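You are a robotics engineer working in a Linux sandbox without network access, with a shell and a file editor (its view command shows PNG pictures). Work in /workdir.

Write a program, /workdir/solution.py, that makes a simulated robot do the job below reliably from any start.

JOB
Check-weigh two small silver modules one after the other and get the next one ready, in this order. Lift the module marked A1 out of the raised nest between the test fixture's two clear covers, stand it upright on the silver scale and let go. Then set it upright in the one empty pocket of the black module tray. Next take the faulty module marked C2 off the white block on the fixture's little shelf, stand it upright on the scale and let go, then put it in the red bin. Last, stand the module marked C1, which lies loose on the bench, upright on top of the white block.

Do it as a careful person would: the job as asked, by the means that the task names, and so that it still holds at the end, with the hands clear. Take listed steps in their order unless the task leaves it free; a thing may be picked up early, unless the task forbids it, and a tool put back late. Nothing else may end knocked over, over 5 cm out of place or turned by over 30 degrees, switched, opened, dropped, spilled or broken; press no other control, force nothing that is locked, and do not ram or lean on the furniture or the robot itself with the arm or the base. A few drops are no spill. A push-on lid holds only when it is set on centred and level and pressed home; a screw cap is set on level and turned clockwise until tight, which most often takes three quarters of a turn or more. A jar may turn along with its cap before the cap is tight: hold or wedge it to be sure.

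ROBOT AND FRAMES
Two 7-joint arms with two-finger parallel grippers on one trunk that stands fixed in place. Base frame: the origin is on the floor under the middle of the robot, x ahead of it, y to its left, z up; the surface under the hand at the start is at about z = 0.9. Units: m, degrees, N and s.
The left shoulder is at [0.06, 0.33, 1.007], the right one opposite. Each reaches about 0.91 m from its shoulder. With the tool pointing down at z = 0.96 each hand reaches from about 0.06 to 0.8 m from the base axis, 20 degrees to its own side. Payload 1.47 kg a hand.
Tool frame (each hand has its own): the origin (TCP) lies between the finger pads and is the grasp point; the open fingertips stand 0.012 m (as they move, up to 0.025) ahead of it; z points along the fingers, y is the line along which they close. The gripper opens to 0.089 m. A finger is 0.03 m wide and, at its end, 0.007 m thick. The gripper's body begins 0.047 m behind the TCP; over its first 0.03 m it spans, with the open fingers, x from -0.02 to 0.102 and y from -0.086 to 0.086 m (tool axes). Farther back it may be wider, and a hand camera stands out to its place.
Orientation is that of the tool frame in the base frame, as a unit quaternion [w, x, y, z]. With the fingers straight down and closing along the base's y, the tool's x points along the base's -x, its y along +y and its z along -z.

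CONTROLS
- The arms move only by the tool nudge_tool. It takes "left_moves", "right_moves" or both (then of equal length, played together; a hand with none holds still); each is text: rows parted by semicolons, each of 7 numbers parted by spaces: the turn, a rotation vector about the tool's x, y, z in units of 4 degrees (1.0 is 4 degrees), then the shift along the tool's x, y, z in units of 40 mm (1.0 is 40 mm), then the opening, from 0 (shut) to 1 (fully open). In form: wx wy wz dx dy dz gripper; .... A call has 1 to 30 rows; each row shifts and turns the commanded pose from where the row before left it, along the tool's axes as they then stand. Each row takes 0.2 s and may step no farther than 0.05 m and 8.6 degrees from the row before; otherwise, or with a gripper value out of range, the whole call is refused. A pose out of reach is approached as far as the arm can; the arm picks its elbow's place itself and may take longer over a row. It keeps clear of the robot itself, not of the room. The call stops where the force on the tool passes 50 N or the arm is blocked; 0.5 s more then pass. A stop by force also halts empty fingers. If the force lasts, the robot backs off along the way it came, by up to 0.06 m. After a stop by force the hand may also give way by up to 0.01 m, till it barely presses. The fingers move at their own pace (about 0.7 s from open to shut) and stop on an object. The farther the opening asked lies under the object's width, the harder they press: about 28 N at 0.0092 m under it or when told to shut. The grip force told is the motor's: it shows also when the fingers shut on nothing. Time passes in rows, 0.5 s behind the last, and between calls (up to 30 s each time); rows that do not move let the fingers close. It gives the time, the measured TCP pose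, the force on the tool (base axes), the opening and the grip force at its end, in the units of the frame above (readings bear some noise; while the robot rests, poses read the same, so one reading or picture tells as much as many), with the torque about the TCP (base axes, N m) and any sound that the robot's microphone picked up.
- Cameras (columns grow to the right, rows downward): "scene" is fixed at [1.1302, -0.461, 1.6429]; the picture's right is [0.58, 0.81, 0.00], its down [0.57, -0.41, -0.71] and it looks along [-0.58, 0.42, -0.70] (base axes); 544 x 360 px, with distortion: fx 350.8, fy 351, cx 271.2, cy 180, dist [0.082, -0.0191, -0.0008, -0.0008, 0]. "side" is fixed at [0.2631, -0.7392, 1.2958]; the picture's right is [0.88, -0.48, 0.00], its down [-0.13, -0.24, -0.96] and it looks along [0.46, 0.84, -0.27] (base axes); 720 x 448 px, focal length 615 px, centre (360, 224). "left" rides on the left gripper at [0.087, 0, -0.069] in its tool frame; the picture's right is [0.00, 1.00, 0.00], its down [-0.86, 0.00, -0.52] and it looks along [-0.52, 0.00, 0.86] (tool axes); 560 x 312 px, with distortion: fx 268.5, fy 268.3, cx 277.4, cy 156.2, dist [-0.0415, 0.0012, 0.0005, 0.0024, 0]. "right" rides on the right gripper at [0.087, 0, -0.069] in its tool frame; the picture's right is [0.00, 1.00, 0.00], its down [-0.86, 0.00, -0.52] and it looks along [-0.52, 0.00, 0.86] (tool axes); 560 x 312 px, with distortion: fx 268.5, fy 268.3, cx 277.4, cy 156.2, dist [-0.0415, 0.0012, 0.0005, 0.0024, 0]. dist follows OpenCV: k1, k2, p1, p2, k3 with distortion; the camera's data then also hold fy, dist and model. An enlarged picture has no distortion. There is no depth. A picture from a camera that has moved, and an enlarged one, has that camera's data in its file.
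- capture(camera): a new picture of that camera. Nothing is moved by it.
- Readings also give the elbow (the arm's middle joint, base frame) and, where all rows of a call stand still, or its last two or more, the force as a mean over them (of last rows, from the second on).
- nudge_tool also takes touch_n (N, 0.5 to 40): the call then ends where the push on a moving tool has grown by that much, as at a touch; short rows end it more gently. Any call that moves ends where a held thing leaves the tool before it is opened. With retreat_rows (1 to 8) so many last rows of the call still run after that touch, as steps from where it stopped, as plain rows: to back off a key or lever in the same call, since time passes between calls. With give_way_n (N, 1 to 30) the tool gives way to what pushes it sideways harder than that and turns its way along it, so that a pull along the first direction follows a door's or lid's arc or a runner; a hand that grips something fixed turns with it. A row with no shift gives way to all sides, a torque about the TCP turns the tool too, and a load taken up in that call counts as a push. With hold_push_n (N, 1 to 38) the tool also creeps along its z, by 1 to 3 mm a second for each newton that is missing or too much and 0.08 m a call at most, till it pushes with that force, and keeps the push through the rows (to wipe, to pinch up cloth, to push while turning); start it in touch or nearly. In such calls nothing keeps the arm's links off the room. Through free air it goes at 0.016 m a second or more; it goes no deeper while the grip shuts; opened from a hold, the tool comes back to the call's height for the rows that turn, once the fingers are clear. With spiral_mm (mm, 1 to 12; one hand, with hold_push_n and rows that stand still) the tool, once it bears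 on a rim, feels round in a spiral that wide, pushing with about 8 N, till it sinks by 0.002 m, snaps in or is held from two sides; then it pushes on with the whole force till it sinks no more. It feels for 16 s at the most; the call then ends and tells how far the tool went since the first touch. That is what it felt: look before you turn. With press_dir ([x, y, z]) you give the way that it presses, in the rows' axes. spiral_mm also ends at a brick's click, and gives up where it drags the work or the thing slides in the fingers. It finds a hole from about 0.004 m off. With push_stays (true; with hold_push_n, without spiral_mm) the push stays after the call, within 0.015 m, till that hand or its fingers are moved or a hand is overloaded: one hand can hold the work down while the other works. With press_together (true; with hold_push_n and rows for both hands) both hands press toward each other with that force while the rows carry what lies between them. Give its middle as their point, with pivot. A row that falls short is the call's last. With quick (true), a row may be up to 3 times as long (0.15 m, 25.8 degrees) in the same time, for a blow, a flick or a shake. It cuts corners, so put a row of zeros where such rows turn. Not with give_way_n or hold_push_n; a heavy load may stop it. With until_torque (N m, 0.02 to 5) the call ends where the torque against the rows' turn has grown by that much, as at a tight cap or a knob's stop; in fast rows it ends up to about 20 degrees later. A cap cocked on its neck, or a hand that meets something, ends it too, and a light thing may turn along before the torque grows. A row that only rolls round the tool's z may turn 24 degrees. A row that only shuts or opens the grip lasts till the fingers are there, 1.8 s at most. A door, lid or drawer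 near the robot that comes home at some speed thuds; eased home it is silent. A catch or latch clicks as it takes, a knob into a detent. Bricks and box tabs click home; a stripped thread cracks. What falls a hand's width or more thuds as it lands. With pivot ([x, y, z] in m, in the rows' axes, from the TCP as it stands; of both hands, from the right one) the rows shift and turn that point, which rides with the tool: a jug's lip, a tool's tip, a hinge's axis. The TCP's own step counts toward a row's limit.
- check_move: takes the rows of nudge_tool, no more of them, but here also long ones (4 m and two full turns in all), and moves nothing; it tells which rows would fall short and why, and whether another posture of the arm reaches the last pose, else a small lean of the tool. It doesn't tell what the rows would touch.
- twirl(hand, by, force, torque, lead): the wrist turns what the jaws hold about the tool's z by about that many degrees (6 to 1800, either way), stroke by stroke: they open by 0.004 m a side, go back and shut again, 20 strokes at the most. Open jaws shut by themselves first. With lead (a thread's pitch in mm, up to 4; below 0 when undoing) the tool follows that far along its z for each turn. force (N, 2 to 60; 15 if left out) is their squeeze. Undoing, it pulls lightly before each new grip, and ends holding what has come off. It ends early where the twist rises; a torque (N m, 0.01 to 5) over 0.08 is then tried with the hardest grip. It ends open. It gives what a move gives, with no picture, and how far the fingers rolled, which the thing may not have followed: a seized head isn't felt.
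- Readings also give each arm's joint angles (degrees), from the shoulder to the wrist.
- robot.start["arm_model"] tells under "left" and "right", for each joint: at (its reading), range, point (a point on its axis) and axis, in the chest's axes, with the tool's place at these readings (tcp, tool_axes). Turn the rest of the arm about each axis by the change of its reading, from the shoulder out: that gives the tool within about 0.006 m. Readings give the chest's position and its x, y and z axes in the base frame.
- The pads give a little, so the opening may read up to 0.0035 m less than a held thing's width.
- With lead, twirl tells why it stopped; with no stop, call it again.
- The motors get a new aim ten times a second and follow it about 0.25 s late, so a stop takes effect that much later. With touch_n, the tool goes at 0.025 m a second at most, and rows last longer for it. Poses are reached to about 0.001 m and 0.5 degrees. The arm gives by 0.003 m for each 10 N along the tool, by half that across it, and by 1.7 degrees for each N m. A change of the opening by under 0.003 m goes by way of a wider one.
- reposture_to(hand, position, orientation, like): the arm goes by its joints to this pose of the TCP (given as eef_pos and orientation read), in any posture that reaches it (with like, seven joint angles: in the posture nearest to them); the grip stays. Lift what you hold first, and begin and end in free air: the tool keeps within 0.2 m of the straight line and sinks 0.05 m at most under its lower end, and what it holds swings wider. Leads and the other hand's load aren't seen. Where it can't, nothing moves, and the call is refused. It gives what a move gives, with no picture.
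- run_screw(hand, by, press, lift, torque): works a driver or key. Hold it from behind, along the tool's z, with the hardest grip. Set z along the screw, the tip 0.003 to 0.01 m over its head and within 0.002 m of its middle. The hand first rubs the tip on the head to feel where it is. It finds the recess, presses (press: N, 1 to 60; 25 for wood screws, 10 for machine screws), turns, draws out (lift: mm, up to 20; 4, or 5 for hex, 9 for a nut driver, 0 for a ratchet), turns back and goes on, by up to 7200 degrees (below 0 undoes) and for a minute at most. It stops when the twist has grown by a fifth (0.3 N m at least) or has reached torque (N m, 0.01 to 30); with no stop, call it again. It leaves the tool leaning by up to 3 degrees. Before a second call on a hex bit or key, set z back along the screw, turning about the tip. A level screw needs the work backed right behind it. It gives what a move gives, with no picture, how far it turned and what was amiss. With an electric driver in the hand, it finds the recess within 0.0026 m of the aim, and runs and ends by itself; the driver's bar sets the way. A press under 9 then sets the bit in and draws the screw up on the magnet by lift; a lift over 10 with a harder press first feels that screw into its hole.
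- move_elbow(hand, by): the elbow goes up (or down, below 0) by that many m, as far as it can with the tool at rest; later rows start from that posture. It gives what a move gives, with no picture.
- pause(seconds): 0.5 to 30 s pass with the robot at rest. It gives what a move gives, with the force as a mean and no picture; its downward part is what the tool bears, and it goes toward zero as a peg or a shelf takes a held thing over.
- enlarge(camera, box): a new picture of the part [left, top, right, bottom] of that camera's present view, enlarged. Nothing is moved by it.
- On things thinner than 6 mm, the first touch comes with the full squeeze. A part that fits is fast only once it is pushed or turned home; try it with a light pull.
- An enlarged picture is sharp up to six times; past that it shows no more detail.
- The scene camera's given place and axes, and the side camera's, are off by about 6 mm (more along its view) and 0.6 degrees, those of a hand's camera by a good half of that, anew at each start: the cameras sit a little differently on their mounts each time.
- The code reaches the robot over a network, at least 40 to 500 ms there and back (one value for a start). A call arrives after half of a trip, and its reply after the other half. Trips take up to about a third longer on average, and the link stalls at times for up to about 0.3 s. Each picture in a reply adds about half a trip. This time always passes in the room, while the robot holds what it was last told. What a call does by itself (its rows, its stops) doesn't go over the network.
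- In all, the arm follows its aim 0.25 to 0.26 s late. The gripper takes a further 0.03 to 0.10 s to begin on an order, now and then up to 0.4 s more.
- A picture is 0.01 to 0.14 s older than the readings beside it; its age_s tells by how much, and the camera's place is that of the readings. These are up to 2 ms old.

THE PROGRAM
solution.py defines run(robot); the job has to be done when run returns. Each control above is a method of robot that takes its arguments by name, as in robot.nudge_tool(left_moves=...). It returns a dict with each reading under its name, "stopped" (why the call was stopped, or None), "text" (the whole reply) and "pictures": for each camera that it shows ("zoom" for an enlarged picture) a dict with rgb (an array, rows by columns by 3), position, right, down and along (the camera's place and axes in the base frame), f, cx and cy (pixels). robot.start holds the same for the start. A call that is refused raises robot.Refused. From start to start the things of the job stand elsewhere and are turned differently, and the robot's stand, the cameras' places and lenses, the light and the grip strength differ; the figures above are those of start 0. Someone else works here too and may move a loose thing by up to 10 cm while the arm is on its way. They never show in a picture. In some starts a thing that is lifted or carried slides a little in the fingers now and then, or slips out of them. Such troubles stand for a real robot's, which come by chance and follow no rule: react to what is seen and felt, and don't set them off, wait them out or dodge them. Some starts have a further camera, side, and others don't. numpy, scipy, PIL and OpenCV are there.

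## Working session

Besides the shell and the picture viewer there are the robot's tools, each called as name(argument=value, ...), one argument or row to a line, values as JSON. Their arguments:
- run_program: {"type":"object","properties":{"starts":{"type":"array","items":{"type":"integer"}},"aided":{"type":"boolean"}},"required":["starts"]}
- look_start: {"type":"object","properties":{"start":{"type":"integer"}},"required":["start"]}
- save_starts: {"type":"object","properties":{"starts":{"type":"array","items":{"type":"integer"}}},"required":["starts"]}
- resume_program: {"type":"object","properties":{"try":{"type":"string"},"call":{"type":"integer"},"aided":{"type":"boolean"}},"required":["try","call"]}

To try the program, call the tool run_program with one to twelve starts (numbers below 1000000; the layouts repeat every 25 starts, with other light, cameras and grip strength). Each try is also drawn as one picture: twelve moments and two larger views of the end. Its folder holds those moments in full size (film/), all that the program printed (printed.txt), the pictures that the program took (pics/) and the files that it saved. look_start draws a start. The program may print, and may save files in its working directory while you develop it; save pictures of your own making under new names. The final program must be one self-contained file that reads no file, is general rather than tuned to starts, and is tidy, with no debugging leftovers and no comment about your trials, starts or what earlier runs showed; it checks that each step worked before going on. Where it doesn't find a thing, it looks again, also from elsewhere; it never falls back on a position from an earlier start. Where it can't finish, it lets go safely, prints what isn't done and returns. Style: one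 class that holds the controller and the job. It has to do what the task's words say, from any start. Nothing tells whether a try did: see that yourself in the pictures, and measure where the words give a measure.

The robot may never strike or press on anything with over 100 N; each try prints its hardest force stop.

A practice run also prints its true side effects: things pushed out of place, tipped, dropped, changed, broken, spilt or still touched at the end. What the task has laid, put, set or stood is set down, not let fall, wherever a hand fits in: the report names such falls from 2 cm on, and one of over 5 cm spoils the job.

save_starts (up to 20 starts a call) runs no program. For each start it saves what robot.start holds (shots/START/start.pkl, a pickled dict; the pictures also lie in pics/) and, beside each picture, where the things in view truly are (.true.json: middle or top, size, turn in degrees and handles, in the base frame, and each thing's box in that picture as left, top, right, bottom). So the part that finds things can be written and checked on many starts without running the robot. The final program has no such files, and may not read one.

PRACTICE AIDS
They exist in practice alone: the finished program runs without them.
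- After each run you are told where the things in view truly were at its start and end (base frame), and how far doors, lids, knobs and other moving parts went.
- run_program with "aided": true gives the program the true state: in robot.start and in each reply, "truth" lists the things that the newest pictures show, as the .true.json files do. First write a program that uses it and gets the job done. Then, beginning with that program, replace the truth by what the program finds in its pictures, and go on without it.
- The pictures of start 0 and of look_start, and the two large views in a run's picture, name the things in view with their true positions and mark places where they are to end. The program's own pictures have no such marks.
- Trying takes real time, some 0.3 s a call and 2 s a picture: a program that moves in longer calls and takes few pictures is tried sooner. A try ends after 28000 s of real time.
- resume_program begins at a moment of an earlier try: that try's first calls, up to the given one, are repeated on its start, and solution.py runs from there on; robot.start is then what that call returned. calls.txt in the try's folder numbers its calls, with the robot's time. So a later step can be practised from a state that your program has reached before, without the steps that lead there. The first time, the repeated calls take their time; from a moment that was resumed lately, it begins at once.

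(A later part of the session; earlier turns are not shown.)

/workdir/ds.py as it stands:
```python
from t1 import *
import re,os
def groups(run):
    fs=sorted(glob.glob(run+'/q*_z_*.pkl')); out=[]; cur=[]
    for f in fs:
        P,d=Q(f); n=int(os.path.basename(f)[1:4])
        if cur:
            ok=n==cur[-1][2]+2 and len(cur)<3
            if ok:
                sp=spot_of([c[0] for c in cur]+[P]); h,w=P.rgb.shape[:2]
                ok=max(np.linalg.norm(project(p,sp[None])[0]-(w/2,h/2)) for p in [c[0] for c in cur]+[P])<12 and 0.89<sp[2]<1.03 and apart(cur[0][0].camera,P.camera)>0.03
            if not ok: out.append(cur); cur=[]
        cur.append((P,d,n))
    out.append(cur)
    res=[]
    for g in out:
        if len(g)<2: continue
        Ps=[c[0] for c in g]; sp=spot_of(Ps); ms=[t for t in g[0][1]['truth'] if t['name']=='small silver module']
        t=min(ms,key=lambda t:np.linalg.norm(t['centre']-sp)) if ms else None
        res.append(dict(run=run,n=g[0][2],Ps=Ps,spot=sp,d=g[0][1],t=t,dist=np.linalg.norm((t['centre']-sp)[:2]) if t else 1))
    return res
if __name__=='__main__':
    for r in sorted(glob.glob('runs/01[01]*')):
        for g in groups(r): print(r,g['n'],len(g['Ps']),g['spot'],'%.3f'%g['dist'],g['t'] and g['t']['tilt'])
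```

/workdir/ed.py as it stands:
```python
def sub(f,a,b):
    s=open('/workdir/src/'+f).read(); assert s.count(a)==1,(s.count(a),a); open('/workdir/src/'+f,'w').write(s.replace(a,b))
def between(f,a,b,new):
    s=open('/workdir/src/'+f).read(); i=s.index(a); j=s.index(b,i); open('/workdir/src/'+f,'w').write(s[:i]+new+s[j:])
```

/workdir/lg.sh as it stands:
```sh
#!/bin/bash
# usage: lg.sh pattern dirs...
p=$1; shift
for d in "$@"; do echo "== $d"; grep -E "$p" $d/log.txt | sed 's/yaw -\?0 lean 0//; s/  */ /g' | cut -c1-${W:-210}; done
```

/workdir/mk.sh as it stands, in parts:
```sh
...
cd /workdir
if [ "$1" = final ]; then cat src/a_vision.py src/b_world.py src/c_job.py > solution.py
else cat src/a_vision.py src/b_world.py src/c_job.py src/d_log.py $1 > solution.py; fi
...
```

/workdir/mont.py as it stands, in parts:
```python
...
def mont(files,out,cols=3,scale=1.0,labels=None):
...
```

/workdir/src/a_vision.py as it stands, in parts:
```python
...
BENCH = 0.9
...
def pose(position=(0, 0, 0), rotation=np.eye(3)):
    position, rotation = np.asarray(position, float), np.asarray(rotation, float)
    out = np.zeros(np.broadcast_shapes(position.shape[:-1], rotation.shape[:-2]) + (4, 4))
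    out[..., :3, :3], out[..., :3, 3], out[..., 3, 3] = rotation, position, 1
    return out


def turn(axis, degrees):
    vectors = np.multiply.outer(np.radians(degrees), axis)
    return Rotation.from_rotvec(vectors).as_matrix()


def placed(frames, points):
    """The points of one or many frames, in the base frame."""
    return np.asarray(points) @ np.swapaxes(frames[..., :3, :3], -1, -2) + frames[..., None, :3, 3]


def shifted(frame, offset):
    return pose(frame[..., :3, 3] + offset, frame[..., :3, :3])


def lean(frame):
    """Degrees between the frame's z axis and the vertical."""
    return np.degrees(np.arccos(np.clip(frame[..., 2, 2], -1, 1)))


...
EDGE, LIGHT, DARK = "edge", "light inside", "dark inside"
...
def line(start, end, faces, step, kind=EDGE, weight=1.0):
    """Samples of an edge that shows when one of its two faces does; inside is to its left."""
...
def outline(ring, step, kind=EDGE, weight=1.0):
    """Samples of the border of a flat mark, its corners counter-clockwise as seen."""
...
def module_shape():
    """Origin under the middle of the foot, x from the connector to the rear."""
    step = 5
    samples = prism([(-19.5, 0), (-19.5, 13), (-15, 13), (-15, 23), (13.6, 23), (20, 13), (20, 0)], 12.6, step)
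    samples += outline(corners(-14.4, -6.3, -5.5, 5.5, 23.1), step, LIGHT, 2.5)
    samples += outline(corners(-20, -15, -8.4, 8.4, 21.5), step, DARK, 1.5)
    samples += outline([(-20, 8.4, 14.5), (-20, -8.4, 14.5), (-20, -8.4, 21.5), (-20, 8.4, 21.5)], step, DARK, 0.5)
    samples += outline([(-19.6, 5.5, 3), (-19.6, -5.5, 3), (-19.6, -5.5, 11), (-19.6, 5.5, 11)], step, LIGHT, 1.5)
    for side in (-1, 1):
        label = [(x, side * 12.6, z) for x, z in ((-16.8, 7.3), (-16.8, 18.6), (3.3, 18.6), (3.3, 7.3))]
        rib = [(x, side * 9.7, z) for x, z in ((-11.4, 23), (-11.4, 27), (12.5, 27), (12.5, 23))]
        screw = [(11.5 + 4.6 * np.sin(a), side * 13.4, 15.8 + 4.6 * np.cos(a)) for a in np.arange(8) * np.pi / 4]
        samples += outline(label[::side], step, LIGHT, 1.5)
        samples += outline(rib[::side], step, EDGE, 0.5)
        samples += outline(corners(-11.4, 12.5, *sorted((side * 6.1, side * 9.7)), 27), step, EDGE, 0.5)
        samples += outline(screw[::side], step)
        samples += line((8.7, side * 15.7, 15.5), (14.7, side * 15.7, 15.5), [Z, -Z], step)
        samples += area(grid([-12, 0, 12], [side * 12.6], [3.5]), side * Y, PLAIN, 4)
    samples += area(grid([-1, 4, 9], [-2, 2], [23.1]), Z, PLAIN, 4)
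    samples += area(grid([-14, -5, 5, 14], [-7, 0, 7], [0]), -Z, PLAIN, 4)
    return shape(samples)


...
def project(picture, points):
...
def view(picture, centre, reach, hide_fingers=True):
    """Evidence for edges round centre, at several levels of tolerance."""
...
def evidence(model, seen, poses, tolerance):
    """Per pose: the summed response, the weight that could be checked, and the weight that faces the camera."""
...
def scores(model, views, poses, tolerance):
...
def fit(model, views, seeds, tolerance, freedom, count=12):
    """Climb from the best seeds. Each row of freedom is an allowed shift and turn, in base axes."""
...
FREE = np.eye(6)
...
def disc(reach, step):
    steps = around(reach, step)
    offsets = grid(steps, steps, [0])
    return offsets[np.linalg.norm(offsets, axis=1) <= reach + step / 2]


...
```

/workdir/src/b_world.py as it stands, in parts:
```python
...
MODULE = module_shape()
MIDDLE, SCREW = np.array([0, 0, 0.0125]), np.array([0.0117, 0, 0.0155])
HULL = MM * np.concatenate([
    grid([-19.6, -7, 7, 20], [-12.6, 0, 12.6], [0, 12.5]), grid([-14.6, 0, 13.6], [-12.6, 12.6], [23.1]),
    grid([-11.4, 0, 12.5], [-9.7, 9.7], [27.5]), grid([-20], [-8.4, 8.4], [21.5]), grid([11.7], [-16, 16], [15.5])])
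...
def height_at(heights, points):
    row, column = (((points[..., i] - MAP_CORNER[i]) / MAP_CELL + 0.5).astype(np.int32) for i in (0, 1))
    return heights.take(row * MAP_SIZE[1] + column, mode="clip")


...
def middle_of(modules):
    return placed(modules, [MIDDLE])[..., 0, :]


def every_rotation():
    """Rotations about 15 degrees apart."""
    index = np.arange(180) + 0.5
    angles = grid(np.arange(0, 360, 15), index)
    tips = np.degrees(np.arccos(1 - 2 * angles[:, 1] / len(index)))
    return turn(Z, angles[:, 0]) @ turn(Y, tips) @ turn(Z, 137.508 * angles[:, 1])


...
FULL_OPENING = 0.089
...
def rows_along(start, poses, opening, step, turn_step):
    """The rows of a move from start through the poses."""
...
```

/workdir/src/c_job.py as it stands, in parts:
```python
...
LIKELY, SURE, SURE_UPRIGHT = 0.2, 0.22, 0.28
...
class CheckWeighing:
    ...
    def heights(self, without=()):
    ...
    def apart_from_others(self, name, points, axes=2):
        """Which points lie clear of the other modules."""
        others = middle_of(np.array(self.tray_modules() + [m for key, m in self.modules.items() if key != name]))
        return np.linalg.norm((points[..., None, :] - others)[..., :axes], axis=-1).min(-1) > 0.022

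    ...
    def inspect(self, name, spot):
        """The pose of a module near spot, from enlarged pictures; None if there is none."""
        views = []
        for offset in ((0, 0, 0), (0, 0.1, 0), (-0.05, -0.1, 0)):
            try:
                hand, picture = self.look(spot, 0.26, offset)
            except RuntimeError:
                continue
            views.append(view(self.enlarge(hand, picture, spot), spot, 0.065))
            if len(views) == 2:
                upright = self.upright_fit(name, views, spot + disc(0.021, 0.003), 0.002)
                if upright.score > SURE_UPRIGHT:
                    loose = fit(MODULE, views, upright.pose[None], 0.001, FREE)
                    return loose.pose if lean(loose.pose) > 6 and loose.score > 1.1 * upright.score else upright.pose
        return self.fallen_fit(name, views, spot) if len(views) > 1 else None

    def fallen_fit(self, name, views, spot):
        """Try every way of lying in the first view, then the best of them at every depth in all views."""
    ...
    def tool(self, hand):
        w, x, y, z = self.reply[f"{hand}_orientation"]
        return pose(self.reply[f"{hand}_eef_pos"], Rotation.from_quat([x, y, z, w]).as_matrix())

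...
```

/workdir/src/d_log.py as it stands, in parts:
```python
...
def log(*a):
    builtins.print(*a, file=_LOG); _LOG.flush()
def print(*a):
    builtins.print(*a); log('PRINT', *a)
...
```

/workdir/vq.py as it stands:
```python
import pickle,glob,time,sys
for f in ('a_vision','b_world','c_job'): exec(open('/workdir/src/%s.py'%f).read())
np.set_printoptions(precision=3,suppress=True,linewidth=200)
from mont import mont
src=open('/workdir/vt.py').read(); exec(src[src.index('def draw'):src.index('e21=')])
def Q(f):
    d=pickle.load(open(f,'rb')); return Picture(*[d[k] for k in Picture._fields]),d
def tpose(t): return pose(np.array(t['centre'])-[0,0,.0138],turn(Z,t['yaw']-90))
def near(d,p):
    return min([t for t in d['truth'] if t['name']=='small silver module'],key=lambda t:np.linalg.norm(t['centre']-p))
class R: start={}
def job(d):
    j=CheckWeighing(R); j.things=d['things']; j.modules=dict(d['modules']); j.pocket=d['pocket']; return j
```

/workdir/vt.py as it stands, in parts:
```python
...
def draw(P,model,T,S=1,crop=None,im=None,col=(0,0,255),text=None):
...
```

```bash
cd /workdir; W=190 ./lg.sh 'LOCATED|DROPPED|PRINT|PLAN.*ASIDE|PICK False|MOVE|fallen' runs/012_start{6,9,11}
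```

```text
== runs/012_start6
LOCATED C1 [ 0.594 -0.22 0.914] true [0.594, -0.22, 0.914] yaw 0 tilt 0 err [-0.1 0.5 -0.2] t 65.3
LOCATED C1 [ 0.594 -0.22 0.914] true [0.594, -0.22, 0.914] yaw 0 tilt 0 err [ 0.1 0.5 -0.2] t 83.5
 MOVE travel right err [14.1 4.6 17.2] at [ 0.573 -0.223 0.979] ('stopped in row 11 (right hand): the held thing left the tool; the commanded pose is now the measured one', array([ 9, 1, 11,
DROPPED 0 at [ 0.559 -0.227 0.962] t 103.8
LOCATED C1 [ 0.603 -0.228 0.914] yaw 4 lean 0 true [0.603, -0.228, 0.914] yaw 4 tilt 0 err [ 0.4 0.3 -0.2] t 116.2
 MOVE carry right err [ 10.2 -59.5 0.6] at [ 0.557 -0.109 0.962] ('stopped in row 13 (right hand): the held thing left the tool; the commanded pose is now the measured one', array([ 25, 14, 
PRINT The module slipped out of the fingers.
LOCATED C1 [ 0.585 -0.172 0.914] yaw -11 lean 0 true [0.585, -0.173, 0.914] yaw -11 tilt 0 err [ 0.4 0.6 -0.2] t 142.7
LOCATED C1 [ 0.556 -0.05 0.932] yaw -90 lean 0 true [0.556, -0.05, 0.932] yaw -90 tilt 0 err [-0.2 0. 0.3] t 178.6
PRINT C1 rests at the scale.
LOCATED C1 [ 0.556 -0.05 0.932] yaw -90 lean 0 true [0.556, -0.05, 0.932] yaw -90 tilt 0 err [-0.3 -0.2 0.3] t 185.2
DROPPED 1 at [0.545 0.064 0.965] t 205.5
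LOCATED C1 [0.563 0.056 0.914] yaw -164 lean 0 true [0.562, 0.056, 0.914] yaw -163 tilt 0 err [ 1.2 -0.4 -0.2] t 226.6
LOCATED C1 [ 0.557 -0.051 0.932] yaw -90 lean 0 true [0.556, -0.051, 0.932] yaw -91 tilt 0 err [ 0.9 -0.3 0.3] t 260.7
PRINT C1 rests at the scale.
LOCATED C1 [ 0.557 -0.051 0.932] yaw -90 lean 0 true [0.556, -0.051, 0.932] yaw -91 tilt 0 err [ 1. -0.3 0.3] t 267.3
DROPPED 2 at [0.563 0.077 0.969] t 294.5
LOCATED C1 [0.59 0.076 0.914] yaw 159 lean 0 true [0.589, 0.077, 0.914] yaw -201 tilt 0 err [ 0.9 -0.7 -0.2] t 314.2
 MOVE carry left err [ 7.7 33.3 -0.4] at [ 0.572 -0.017 0.963] ('stopped in row 8 (left hand): the held thing left the tool; the commanded pose is now the measured one', array([39, 22, -4, 9
PRINT The module slipped out of the fingers.
LOCATED C1 [0.592 0.06 0.914] yaw 163 lean 0 true [0.591, 0.061, 0.914] yaw -197 tilt 0 err [ 1.5 -0.9 -0.2] t 340.6
LOCATED C1 [ 0.559 -0.05 0.932] yaw 90 lean 0 true [0.558, -0.049, 0.932] yaw -270 tilt 0 err [ 0.6 -0.8 0.3] t 378.1
PRINT C1 rests at the scale.
== runs/012_start9
LOCATED C1 [ 0.564 -0.224 0.914] yaw -151 lean 0 true [0.563, -0.226, 0.914] yaw -151 tilt 0 err [ 1.2 2.1 -0.2] t 63.6
LOCATED C1 [ 0.564 -0.224 0.914] yaw -151 lean 0 true [0.563, -0.226, 0.914] yaw -151 tilt 0 err [ 1.2 2. -0.2] t 81.5
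DROPPED 0 at [ 0.499 -0.034 0.994] t 102.8
 fit fallen_fit<inspect module 0.329 [0.486 0.099 0.914] yaw 159 lean 88 v3 n24000 3.1s
LOCATED C1 [0.481 0.086 0.915] yaw 159 lean 88 true [0.481, 0.086, 0.915] yaw 70 tilt 90 err [ 0.5 0.2 -0.3] t 139.2
PLAN C1 scale left ASIDE w 0.039 tool [56. 59. 15.] -> [-0. -8. 0.] goal [0.5 0.114 0.904] lean 20 tips [[0.0, 6.8, 6.2], [-0.0, -19.6, -8.0]] 9.2s
LOCATED C1 [0.497 0.115 0.914] yaw 95 lean 0 true [0.496, 0.114, 0.914] yaw -264 tilt 0 err [ 0.7 0.9 -0.2] t 191.0
PICK False op 0.0459 true [0.557, 0.175, 0.914] yaw 84 tilt 0 err [-60.3 -60.1 -0.2] [-54 56 102 114 -50 77 -24]
LOCATED C1 [0.557 0.175 0.914] yaw 85 lean 0 true [0.557, 0.175, 0.914] yaw 84 tilt 0 err [ 0.5 0.4 -0.2] t 212.5
LOCATED C1 [ 0.503 -0.047 0.932] yaw -180 lean 0 true [0.502, -0.048, 0.932] yaw -180 tilt 0 err [0.6 1.2 0.3] t 249.7
PRINT C1 rests at the scale.
LOCATED C1 [ 0.503 -0.047 0.932] yaw -180 lean 0 true [0.502, -0.048, 0.932] yaw -180 tilt 0 err [0.5 1.2 0.3] t 256.8
DROPPED 1 at [ 0.506 -0.033 0.999] t 274.7
 fit fallen_fit<inspect module 0.359 [ 0.519 -0.086 0.933] yaw 110 lean 90 v3 n24000 3.0s
LOCATED C1 [ 0.506 -0.091 0.933] yaw 110 lean 90 true [0.505, -0.091, 0.933] yaw 21 tilt 90 err [0.8 0.5 0.4] t 328.6
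PLAN C1 scale right ASIDE w 0.039 tool [ 7. 59. 16.] -> [ -0. -10. -0.] goal [ 0.44 -0.206 0.904] lean 20 tips [[-0.0, 6.5, 7.3], [0.0, -19.4, -7.9]] 11.0s
LOCATED C1 [ 0.438 -0.203 0.914] yaw 91 lean 0 true [0.437, -0.205, 0.914] yaw -269 tilt 0 err [ 1.3 1.5 -0.2] t 379.9
LOCATED C1 [ 0.503 -0.045 0.932] yaw -179 lean 0 true [0.502, -0.047, 0.932] yaw -180 tilt 0 err [1.4 2.1 0.3] t 416.8
PRINT C1 rests at the scale.
LOCATED C1 [ 0.504 -0.045 0.932] yaw -180 lean 0 true [0.502, -0.047, 0.932] yaw -180 tilt 0 err [1.6 1.9 0.3] t 423.9
 MOVE travel right err [-89.5 -21.5 5.6] at [ 0.595 -0.248 0.99 ] ('stopped in row 12 (right hand): the held thing left the tool; the commanded pose is now the measured one', array([-80, -50
DROPPED 2 at [ 0.684 -0.226 0.984] t 443.6
 fit fallen_fit<inspect module 0.293 [ 0.58 -0.196 0.924] yaw 10 lean 120 v3 n24000 5.7s
LOCATED C1 [ 0.568 -0.197 0.917] yaw 10 lean 120 true [0.568, -0.199, 0.918] yaw -172 tilt 118 err [ 0. 1.7 -1.3] t 486.2
PLAN C1 scale right ASIDE w 0.027 tool [-123. 49. 49.] -> [ -0. -29. -0.] goal [ 0.54 -0.306 0.916] lean 90 tips [[-1.2, -5.3, 12.5], [-27.4, 9.3, 12.5]] 22.3s
 fit fallen_fit<inspect module 0.309 [ 0.542 -0.305 0.914] yaw -177 lean 92 v3 n24000 3.9s
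LOCATED C1 [ 0.543 -0.319 0.914] yaw -177 lean 92 true [0.541, -0.321, 0.915] yaw -267 tilt 90 err [ 1.6 2.2 -1.3] t 577.7
PLAN C1 scale right ASIDE w 0.039 tool [82. 59. 12.] -> [ -0. -12. 0.] goal [ 0.54 -0.326 0.904] lean 20 tips [[-0.0, 6.2, 8.4], [0.0, -19.2, -7.7]] 16.3s
 MOVE carry right err [-1.6 -0.4 4. ] at [ 0.55 -0.326 0.968] ('stopped in row 19 (right hand): the held thing left the tool; the commanded pose is now the measured one', array([-28, 3, 27, 
PRINT The module slipped out of the fingers.
 fit fallen_fit<inspect module 0.348 [ 0.526 -0.303 0.914] yaw 140 lean 90 v3 n24000 6.2s
LOCATED C1 [ 0.517 -0.314 0.914] yaw 140 lean 90 true [0.517, -0.315, 0.915] yaw 51 tilt 90 err [ 0.2 1.3 -1.3] t 657.9
PLAN C1 scale right ASIDE w 0.039 tool [37. 59. 16.] -> [ -0. -10. -0.] goal [ 0.52 -0.306 0.904] lean 20 tips [[-0.0, 5.2, 6.5], [0.0, -20.7, -8.6]] 20.2s
LOCATED C1 [ 0.519 -0.304 0.914] yaw 91 lean 0 true [0.519, -0.305, 0.914] yaw -269 tilt 0 err [ 0.5 1.2 -0.2] t 719.4
 MOVE carry right err [ 6.6 -165.1 1.6] at [ 0.516 -0.211 0.965] ('stopped in row 10 (right hand): the held thing left the tool; the commanded pose is now the measured one', array([-12, -2, 
PRINT The module slipped out of the fingers.
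LOCATED C1 [ 0.52 -0.286 0.914] yaw 103 lean 0 true [0.519, -0.288, 0.914] yaw -257 tilt 0 err [ 0.7 1.6 -0.2] t 753.3
 MOVE carry right err [ 3. -91.2 -0.6] at [ 0.512 -0.138 0.963] ('stopped in row 12 (right hand): the held thing left the tool; the commanded pose is now the measured one', array([ -3, 0, 29
PRINT The module slipped out of the fingers.
LOCATED C1 [ 0.511 -0.213 0.914] yaw 129 lean 0 true [0.51, -0.215, 0.914] yaw -230 tilt 0 err [ 1.1 1.9 -0.2] t 786.4
LOCATED C1 [ 0.503 -0.045 0.932] yaw 179 lean 0 true [0.502, -0.047, 0.932] yaw -181 tilt 0 err [0.8 1.9 0.3] t 822.4
PRINT C1 rests at the scale.
== runs/012_start11
LOCATED C1 [ 0.546 -0.32 0.914] yaw -1 lean 0 true [0.545, -0.32, 0.914] yaw 0 tilt 0 err [ 0.7 0.1 -0.2] t 67.2
LOCATED C1 [ 0.546 -0.32 0.914] yaw -1 lean 0 true [0.545, -0.32, 0.914] yaw 0 tilt 0 err [ 0.6 0.2 -0.2] t 89.1
DROPPED 0 at [ 0.682 -0.378 0.984] t 111.0
 fit fallen_fit<inspect module 0.268 [ 0.715 -0.36 0.913] yaw 27 lean 75 v3 n72000 4.5s
LOCATED C1 [ 0.721 -0.372 0.916] yaw 27 lean 75 true [0.719, -0.372, 0.917] yaw 26 tilt 76 err [ 1.6 -0.3 -0.8] t 167.8
PLAN C1 scale right ASIDE w 0.027 tool [ 31. 14. -16.] -> [-0. 12. -0.] goal [ 0.52 -0.409 0.916] lean 90 tips [[-19.7, -1.0, 12.5], [9.6, 5.3, 12.5]] 11.0s
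 fit fallen_fit<inspect module 0.276 [ 0.52 -0.409 0.915] yaw 1 lean 91 v3 n24000 3.1s
LOCATED C1 [ 0.52 -0.423 0.915] yaw 1 lean 91 true [0.519, -0.422, 0.915] yaw 90 tilt 90 err [ 1.1 -0.7 -0.5] t 264.0
PLAN C1 scale right ASIDE w 0.039 tool [105. 59. -17.] -> [ -0. -11. -0.] goal [ 0.52 -0.409 0.904] lean 20 tips [[0.0, -6.6, 7.4], [-0.0, 19.0, -8.2]] 14.3s
PICK False op 0.0541 true [0.487, -0.504, 0.915] yaw -260 tilt 90 err [33.1 81.3 -0.5] [ 83 -63 -95 106 -3 76 -105]
 fit fallen_fit<inspect module 0.263 [ 0.485 -0.491 0.914] yaw 11 lean 92 v3 n24000 2.5s
LOCATED C1 [ 0.488 -0.504 0.914] yaw 11 lean 92 true [0.487, -0.504, 0.915] yaw -260 tilt 90 err [ 1. -0.3 -1. ] t 338.6
PLAN C1 scale right ASIDE w 0.039 tool [113. 59. -14.] -> [ -0. -12. 0.] goal [ 0.5 -0.469 0.904] lean 20 tips [[-0.0, -6.1, 8.3], [0.0, 19.3, -7.6]] 10.7s
LOCATED C1 [ 0.498 -0.469 0.914] yaw -92 lean 0 true [0.498, -0.469, 0.914] yaw -92 tilt 0 err [ 0.3 0.3 -0.2] t 398.8
LOCATED C1 [ 0.509 -0.15 0.932] yaw 179 lean 0 true [0.508, -0.15, 0.932] yaw -180 tilt 0 err [ 0.6 -0.2 0.3] t 442.5
PRINT C1 rests at the scale.
LOCATED C1 [ 0.509 -0.15 0.932] yaw 179 lean 0 true [0.508, -0.15, 0.932] yaw -180 tilt 0 err [ 0.5 -0. 0.3] t 451.4
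DROPPED 1 at [ 0.508 -0.131 0.991] t 472.1
LOCATED C1 [ 0.515 -0.161 0.932] yaw 139 lean 0 true [0.514, -0.161, 0.932] yaw -220 tilt 0 err [ 0.8 -0.1 0.3] t 486.0
PRINT C1 rests at the scale.
LOCATED C1 [ 0.515 -0.161 0.932] yaw 139 lean 0 true [0.514, -0.161, 0.932] yaw -220 tilt 0 err [ 0.8 -0.3 0.3] t 494.9
DROPPED 2 at [ 0.52 -0.353 0.964] t 522.4
LOCATED C1 [ 0.512 -0.316 0.914] yaw -126 lean 0 true [0.511, -0.316, 0.914] yaw -125 tilt 0 err [ 0.8 -0.2 -0.2] t 539.8
LOCATED C1 [ 0.508 -0.148 0.932] yaw 179 lean 0 true [0.507, -0.148, 0.932] yaw -180 tilt 0 err [1. 0.3 0.3] t 579.9
PRINT C1 rests at the scale.
```

```bash
cd /workdir && W=150 ./lg.sh 'LOCATED|DROPPED|PRINT|PLAN|PICK|MOVE|fallen|upright_fit' runs/012_start10
```

```text
== runs/012_start10
 fit upright_fit<upright_spots module 0.145 [ 0.573 -0.257 0.9 ] yaw -104 lean 0 v4 n309144 28.3s
 fit upright_fit<inspect module 0.325 [ 0.573 -0.258 0.9 ] yaw -104 lean 0 v2 n4248 0.2s
LOCATED C1 [ 0.573 -0.258 0.914] yaw -104 lean 0 true [0.572, -0.26, 0.914] yaw -104 tilt 0 err [ 0.5 1.6 -0.2] t 68.1
 fit upright_fit<likely_spots module 0.321 [ 0.572 -0.258 0.9 ] yaw -104 lean 0 v1 n70392 0.9s
 fit upright_fit<inspect module 0.330 [ 0.572 -0.259 0.9 ] yaw -104 lean 0 v2 n4248 0.2s
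LOCATED C1 [ 0.572 -0.259 0.914] yaw -104 lean 0 true [0.572, -0.26, 0.914] yaw -104 tilt 0 err [ 0.3 1.4 -0.2] t 88.7
PLAN C1 scale right final w 0.025 tool [76. 10. 0.] -> [ 0. 10. 0.] goal [ 0.543 -0.098 0.918] lean 0 tips [[2.9, -0.0, 3.1], [-26.6, 0.0, 8.3]] 1.0s
PICK True op 0.0251 true [0.572, -0.26, 0.914] yaw -104 tilt 0 err [-0.4 1.4 -0.2] [ 9 9 -4 113 12 55 -78]
DROPPED 0 at [ 0.556 -0.205 0.971] t 108.7
 fit upright_fit<likely_spots module 0.208 [ 0.54 -0.205 0.9 ] yaw -48 lean 0 v1 n70392 0.7s
 fit upright_fit<inspect module 0.114 [ 0.54 -0.205 0.9 ] yaw -52 lean 0 v2 n4248 0.2s
 fit fallen_fit<inspect module 0.257 [ 0.54 -0.191 0.913] yaw -48 lean 34 v3 n24000 2.4s
LOCATED C1 [ 0.54 -0.199 0.924] yaw -48 lean 34 true [0.54, -0.2, 0.924] yaw -58 tilt 33 err [0.2 1.1 0.1] t 125.2
PLAN C1 scale right final w 0.025 tool [-51. -19. 21.] -> [0. 8. 0.] goal [ 0.543 -0.098 0.918] lean 0 tips [[-22.9, -0.0, 3.3], [6.8, 0.0, 7.6]] 5.9s
PICK True op 0.025 true [0.54, -0.2, 0.924] yaw -58 tilt 33 err [ 0.4 -0.1 0.1] [-28 1 33 125 35 52 38]
 fit upright_fit<likely_spots module 0.347 [ 0.543 -0.097 0.918] yaw 1 lean 0 v1 n70392 1.2s
 fit upright_fit<inspect module 0.351 [ 0.543 -0.097 0.918] yaw 1 lean 0 v2 n4248 0.2s
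LOCATED C1 [ 0.543 -0.097 0.932] yaw 1 lean 0 true [0.543, -0.098, 0.932] yaw 1 tilt 0 err [-0.2 1.4 0.3] t 170.7
PRINT C1 rests at the scale.
 fit upright_fit<likely_spots module 0.346 [ 0.543 -0.096 0.918] yaw 1 lean 0 v1 n70392 0.9s
 fit upright_fit<inspect module 0.361 [ 0.543 -0.096 0.918] yaw 1 lean 0 v2 n4248 0.2s
LOCATED C1 [ 0.543 -0.096 0.932] yaw 1 lean 0 true [0.543, -0.098, 0.932] yaw 1 tilt 0 err [-0.2 1.6 0.3] t 178.2
PLAN C1 scale right final w 0.025 tool [ 1. -0. 0.] -> [ 0. -0. 0.] goal [ 0.543 -0.098 0.918] lean 0 tips [[-25.5, -0.0, 3.7], [4.5, 0.0, 3.7]] 0.9s
PICK True op 0.0249 true [0.543, -0.098, 0.932] yaw 1 tilt 0 err [0.2 0.8 0.3] [-16 17 47 105 -14 64 35]
DROPPED 1 at [ 0.552 -0.188 0.963] t 199.4
 fit upright_fit<likely_spots module 0.158 [ 0.679 -0.156 0.973] yaw 2 lean 0 v1 n70320 1.1s
 fit upright_fit<inspect module 0.026 [ 0.586 -0.253 0.9 ] yaw -87 lean 0 v2 n4248 0.3s
 fit fallen_fit<inspect module 0.064 [ 0.552 -0.214 0.915] yaw -111 lean 84 v3 n24000 3.2s
 fit upright_fit<inspect module 0.120 [ 0.649 -0.208 0.903] yaw 58 lean 0 v2 n4248 0.4s
 fit fallen_fit<inspect module 0.164 [ 0.642 -0.201 0.912] yaw -159 lean 79 v3 n24000 2.8s
 fit upright_fit<inspect module 0.065 [ 0.569 -0.203 0.9 ] yaw -88 lean 0 v2 n4248 0.3s
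 fit fallen_fit<inspect module 0.134 [ 0.551 -0.21 0.919] yaw -71 lean 86 v3 n24000 2.9s
 fit upright_fit<upright_spots module 0.089 [0.738 0.085 0.911] yaw -176 lean 0 v4 n311112 13.0s
 fit upright_fit<inspect module 0.131 [0.742 0.099 0.911] yaw 178 lean 0 v2 n1968 0.2s
 fit fallen_fit<inspect module 0.337 [0.732 0.067 0.904] yaw -177 lean 1 v3 n72000 4.0s
 fit upright_fit<upright_spots module 0.085 [0.662 0.087 0.911] v4 n310512 14.0s
 fit upright_fit<inspect module 0.134 [0.662 0.081 0.904] v2 n3840 0.2s
 fit fallen_fit<inspect module 0.328 [0.672 0.122 0.904] yaw -178 lean 2 v3 n72000 4.6s
 fit upright_fit<upright_spots module 0.084 [ 0.439 -0.122 0.918] yaw 5 lean 0 v4 n308184 13.6s
 fit upright_fit<inspect module 0.108 [ 0.438 -0.1 0.918] v2 n4248 0.3s
 fit fallen_fit<inspect module 0.143 [ 0.446 -0.085 0.908] yaw 92 lean 36 v3 n24000 3.4s
 fit upright_fit<upright_spots module 0.094 [0.66 0.096 0.911] yaw -4 lean 0 v4 n311112 18.1s
 fit upright_fit<inspect module 0.131 [0.661 0.083 0.911] v2 n3264 0.3s
 fit fallen_fit<inspect module 0.336 [0.672 0.122 0.904] yaw -178 lean 1 v3 n72000 8.1s
 fit upright_fit<upright_spots module 0.088 [ 0.436 -0.115 0.918] v4 n309096 18.0s
 fit upright_fit<inspect module 0.132 [ 0.438 -0.096 0.918] yaw -3 lean 0 v2 n4248 0.3s
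 fit fallen_fit<inspect module 0.177 [ 0.433 -0.092 0.925] yaw -90 lean 89 v3 n24000 3.9s
 fit upright_fit<upright_spots module 0.084 [0.773 0.24 0.9 ] yaw 1 lean 0 v4 n305784 14.8s
 fit upright_fit<inspect module 0.131 [0.753 0.225 0.911] yaw 97 lean 0 v2 n4176 0.3s
 fit fallen_fit<inspect module 0.336 [0.732 0.232 0.904] yaw 178 lean 1 v3 n72000 6.5s
```

```bash
cd /workdir && cat > t7.py <<'E'
from ds import *
G=[g for g in groups('runs/012_start10') if g['dist']<0.02 and g['t']['tilt']>40]
g=G[0]; print(g['n'],g['spot'],g['t'])
ims=[]
for P in g['Ps']:
    c2=project(P,np.array([g['t']['centre']]))[0]*5
    im=cv2.resize(cv2.cvtColor(P.rgb,cv2.COLOR_RGB2BGR),None,fx=5,fy=5,interpolation=cv2.INTER_CUBIC)
    ims.append(cv2.getRectSubPix(im,(560,560),(float(c2[0]),float(c2[1]))))
mont(ims,'v/a.png',3,0.8)
E
python t7.py
```

```text
55 [ 0.635 -0.2    0.931] {'name': 'small silver module', 'centre': [0.651, -0.205, 0.916], 'size': [0.032, 0.04, 0.028], 'yaw': 148.0, 'tilt': 180, 'foot_top_z': [0.902, 0.93]}
```

View /workdir/v/a.png

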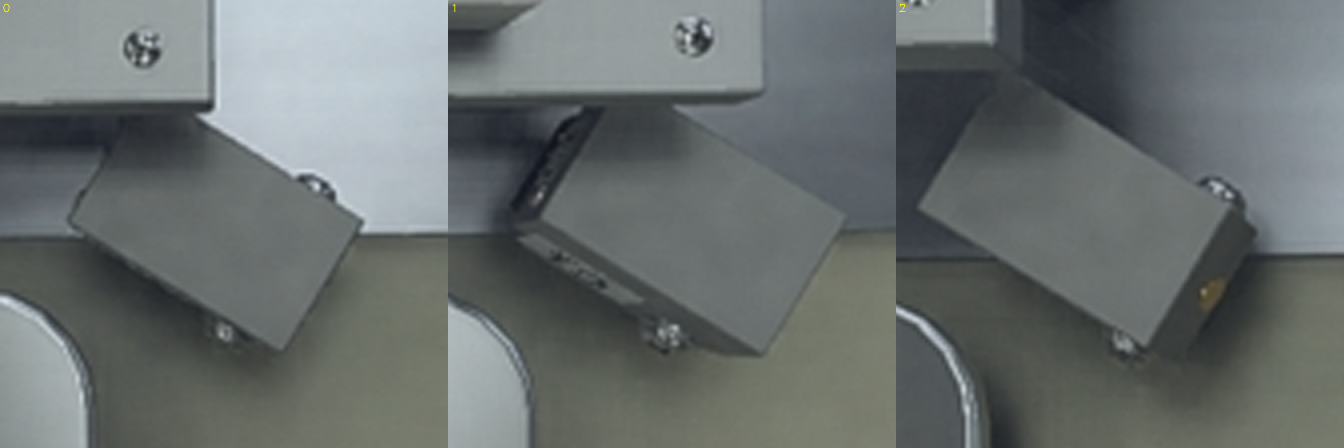

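```bash
cd /workdir && python - <<'E'
from ed import *
between('c_job.py','    def fallen_fit','    # ------------------------------------------------------------ planning','''    def fallen_fit(self, name, views, spot):
        """Try every way of lying in the first view, then the best of them at every depth in all views."""
        rotations = every_rotation()
        lying = pose(-rotations @ MIDDLE, rotations)
        lying[:, 2, 3] -= placed(lying, HULL)[..., 2].min(1)
        ground = np.minimum(height_at(self.heights(), spot + disc(0.04, 0.004)), BENCH + 0.08)
        low, high = max(BENCH, ground.min() - 0.045), ground.max()
        seeds = []
        for level in np.linspace(low, high, 1 + int((high - low) / 0.03)):
            poses = np.concatenate([shifted(lying, (*spot[:2], level) + offset) for offset in disc(0.027, 0.0045)])
            poses = poses[np.argsort(-scores(MODULE, views[:1], poses, 0.003))[:4000]]
            rays = middle_of(poses) - views[0].eye
            seeds += [shifted(poses, (other - level) * rays / rays[:, 2:])
                      for other in np.arange(low, high + 0.007, 0.006) if abs(other - level) < 0.035]
        found = fit(MODULE, views, np.concatenate(seeds), 0.003, FREE, 120)
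        if found.score > SURE and self.apart_from_others(name, middle_of(found.pose), 3):
            return found.pose
        return None

''')
E
cat > t8.py <<'E'
from ds import *
import vq
_f=vq.fit; last={}
def spy(*a): last['f']=_f(*a); return last['f']
vq.fit=spy
ims=[]
for r in sys.argv[2:]:
  for g in groups(r):
    if len(g['Ps'])<3 or not eval(sys.argv[1]): continue
    j=job(g['d']); j.modules.pop('C1',None); sp=g['spot']-0.007*Z; t=time.time()
    vs=[view(P,sp,0.065) for P in g['Ps']]; j.fallen_fit('C1',vs,sp); f=last['f']
    print(r[5:],g['n'],'dist %.3f'%g['dist'],g['t']['tilt'],'%.3f lean %.0f'%(f.score,lean(f.pose)),placed(f.pose,[(0,0,.0138)])[0],g['t']['centre'],'%.0fs'%(time.time()-t),flush=True)
    ims+=[draw(P,MODULE,f.pose,4,0.035,text='%.2f'%f.score) for P in g['Ps']]
mont(ims,'v/a.png',6,1)
E
python t8.py "g['dist']<0.03 and g['t']['tilt']>20" runs/012_start10
```

```text
012_start10 21 dist 0.003 33 0.263 lean 34 [ 0.54  -0.199  0.924] [0.54, -0.2, 0.924] 16s
012_start10 55 dist 0.017 180 0.169 lean 85 [ 0.654 -0.205  0.924] [0.651, -0.205, 0.916] 28s
```

View /workdir/v/a.png

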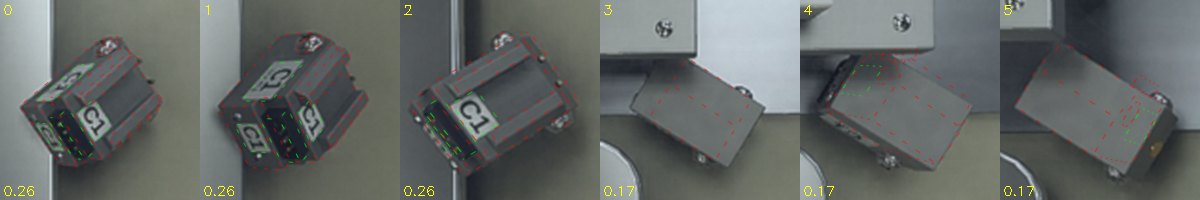

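```bash
cd /workdir && cat > t9.py <<'E'
from ds import *
g=[g for g in groups('runs/012_start10') if g['n']==55][0]; c=np.array(g['t']['centre']); vs=[view(P,c,0.065) for P in g['Ps']]
ims=[]
for yaw in (58,-122):
    R=turn(Z,yaw)@turn(X,180); T=pose(c-R@[0,0,.0138],R); f=fit(MODULE,vs,T[None],0.002,FREE); print(yaw,f.score,lean(f.pose),[np.round(evidence(MODULE,v,f.pose[None],.0006),1).ravel() for v in vs])
    for P in g['Ps']:
        im=draw(P,MODULE,f.pose,5); c2=project(P,c[None])[0]*5; ims.append(cv2.getRectSubPix(im,(480,480),(float(c2[0]),float(c2[1]))))
mont(ims,'v/a.png',3,0.8)
E
python t9.py
```

```text
58 0.1767185777425766 176.54660716372587 [array([ 29.6, 189.4, 189.4], dtype=float32), array([ 47.4, 282.6, 282.6], dtype=float32), array([ 67.1, 343.7, 343.7], dtype=float32)]
-122 0.1977393925189972 177.04626200311324 [array([ 33.7, 189.3, 189.3], dtype=float32), array([ 59.9, 355.2, 355.2], dtype=float32), array([ 58.4, 224.2, 224.2], dtype=float32)]
```

View /workdir/v/a.png

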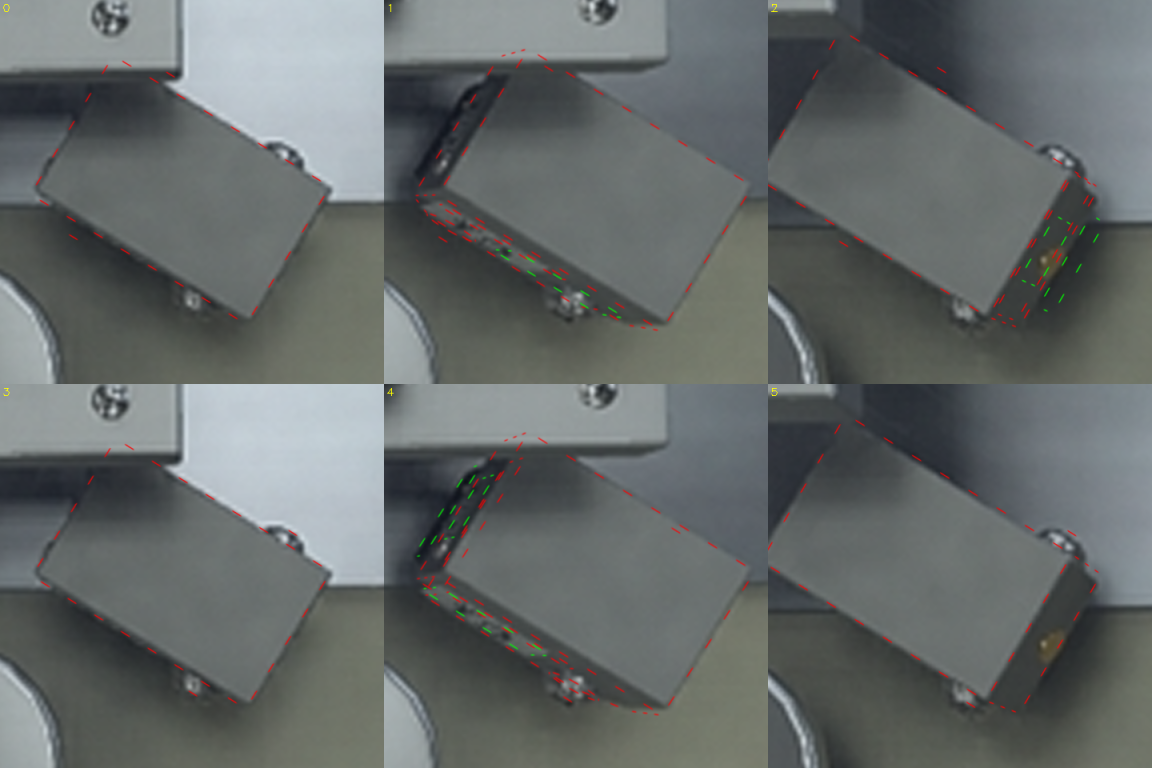

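```bash
cd /workdir && python - <<'E'
from ed import *
sub('a_vision.py','''        samples += line((8.7, side * 15.7, 15.5), (14.7, side * 15.7, 15.5), [Z, -Z], step)
''','''        dome = [(x, side * y, 15.8) for x, y in ((7, 13), (9, 15.5), (14, 15.5), (16, 13))]
        for start, end in zip(dome, dome[1:]):
            samples += line(start, end, [Z, -Z], step)
''')
sub('a_vision.py','''    for side in (-1, 1):
        label =''','''    samples += outline([(20, 3 * np.cos(a), 9.3 + 3 * np.sin(a)) for a in np.arange(6) * np.pi / 3], step, EDGE, 1.5)
    for side in (-1, 1):
        label =''')
sub('c_job.py','for offset in ((0, 0, 0), (0, 0.1, 0), (-0.05, -0.1, 0)):','for offset in ((0, 0, 0), (0, 0.1, 0), (-0.03, -0.15, -0.04), (-0.09, 0.13, -0.03)):')
sub('c_job.py','''        found = fit(MODULE, views, np.concatenate(seeds), 0.003, FREE, 120)
''','''        seeds = np.concatenate(seeds)
        ways = np.digitize(lean(seeds), [50, 140])
        found = max((fit(MODULE, views, seeds[ways == way], 0.003, FREE, 60) for way in np.unique(ways)),
                    key=lambda result: result.score)
''')
sub('c_job.py','''            poses = np.concatenate([shifted(lying, (*spot[:2], level) + offset) for offset in disc(0.027, 0.0045)])
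            poses = poses[np.argsort(-scores(MODULE, views[:1], poses, 0.003))[:4000]]
''','''            poses = np.array([shifted(lying, (*spot[:2], level) + offset) for offset in disc(0.027, 0.0045)])
            values = scores(MODULE, views[:1], poses.reshape(-1, 4, 4), 0.003).reshape(len(poses), -1)
            poses = poses[np.argsort(-values, axis=0)[:2], np.arange(len(lying))].reshape(-1, 4, 4)
''')
sub('c_job.py','"""Try every way of lying in the first view, then the best of them at every depth in all views."""','"""Place every way of lying by the first view, then try each at every depth in all views."""')
E
cat > src/f_slip.py <<'E'
class Slip(Dev):
    """lets the module go on purpose in the middle of real carries"""
    def run(s):
        s.rng = np.random.default_rng(int(abs(s.reply['left_eef_pos'][0] * 1e4) + s.robot.start['left_eef_pos'][2] * 1e4) + SEED); s.slipped = set()
        super().run()
    def transfer(s, name, place):
        s.now = (name, place); super().transfer(name, place)
    def move(s, hand, poses, step=0.04, touch=None):
        if sys._getframe(1).f_code.co_name == 'carry' and s.now not in s.slipped and s.now in WHERE:
            s.slipped.add(s.now)
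            rows = rows_along(s.tool(hand), poses, s.opening[hand], step, 8)
            lo, hi = WHERE[s.now]; k = int(len(rows) * s.rng.uniform(lo, hi)); rows = rows[:k + 3][-30:] if k + 3 <= 30 else rows[:30]
            k = min(k, len(rows) - 1); op = ' %.4f' % ((s.reply[hand + '_opening'] + 0.012) / FULL_OPENING)
            rows = rows[:k] + [r.rsplit(' ', 1)[0] + op for r in rows[k:]]
            s.reply = s.robot.nudge_tool(**{hand + '_moves': '; '.join(rows)})
            log('DROPPED', s.now, k, 'at', s.tool(hand)[:3, 3], 't', s.reply['clock'])
            s.reply['stopped'] = 'left the tool'
            return False
        return super().move(hand, poses, step, touch)
SEED = 0
WHERE = {('A1', 'scale'): (0.1, 0.55), ('A1', 'tray'): (0.3, 0.8), ('C2', 'scale'): (0.1, 0.6), ('C2', 'bin'): (0.3, 0.85), ('C1', 'block'): (0.3, 0.85)}
def run(robot):
    Slip(robot).run()
E
sed -i 's/len(cur)<3/len(cur)<4/' ds.py; sed -i 's/^def spy.*/def spy(*a):\n    f=_f(*a); last.setdefault("all",[]).append(f); return f/; s/f=last\[.f.\]/al=last.pop("all"); f=max(al,key=lambda f:f.score); print(np.round([x.score for x in al],3),end=" ")/' t8.py; python t8.py "g['dist']<0.03 and g['t']['tilt']>20" runs/012_start10 runs/012_start11; ./mk.sh src/f_slip.py
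```

```text
[0.261 0.261 0.122] 012_start10 21 dist 0.003 33 0.261 lean 33 [ 0.54  -0.199  0.924] [0.54, -0.2, 0.924] 15s
[0.126 0.122 0.206] 012_start10 55 dist 0.017 180 0.206 lean 179 [ 0.651 -0.203  0.914] [0.651, -0.205, 0.916] 31s
[0.272 0.272 0.23 ] 012_start11 25 dist 0.007 76 0.272 lean 75 [ 0.72  -0.372  0.916] [0.719, -0.372, 0.917] 30s
[0.121 0.266 0.266] 012_start11 40 dist 0.005 90 0.266 lean 91 [ 0.52  -0.423  0.914] [0.519, -0.422, 0.915] 16s
[0.113 0.253 0.253] 012_start11 53 dist 0.006 90 0.253 lean 91 [ 0.488 -0.504  0.914] [0.487, -0.504, 0.915] 17s
```

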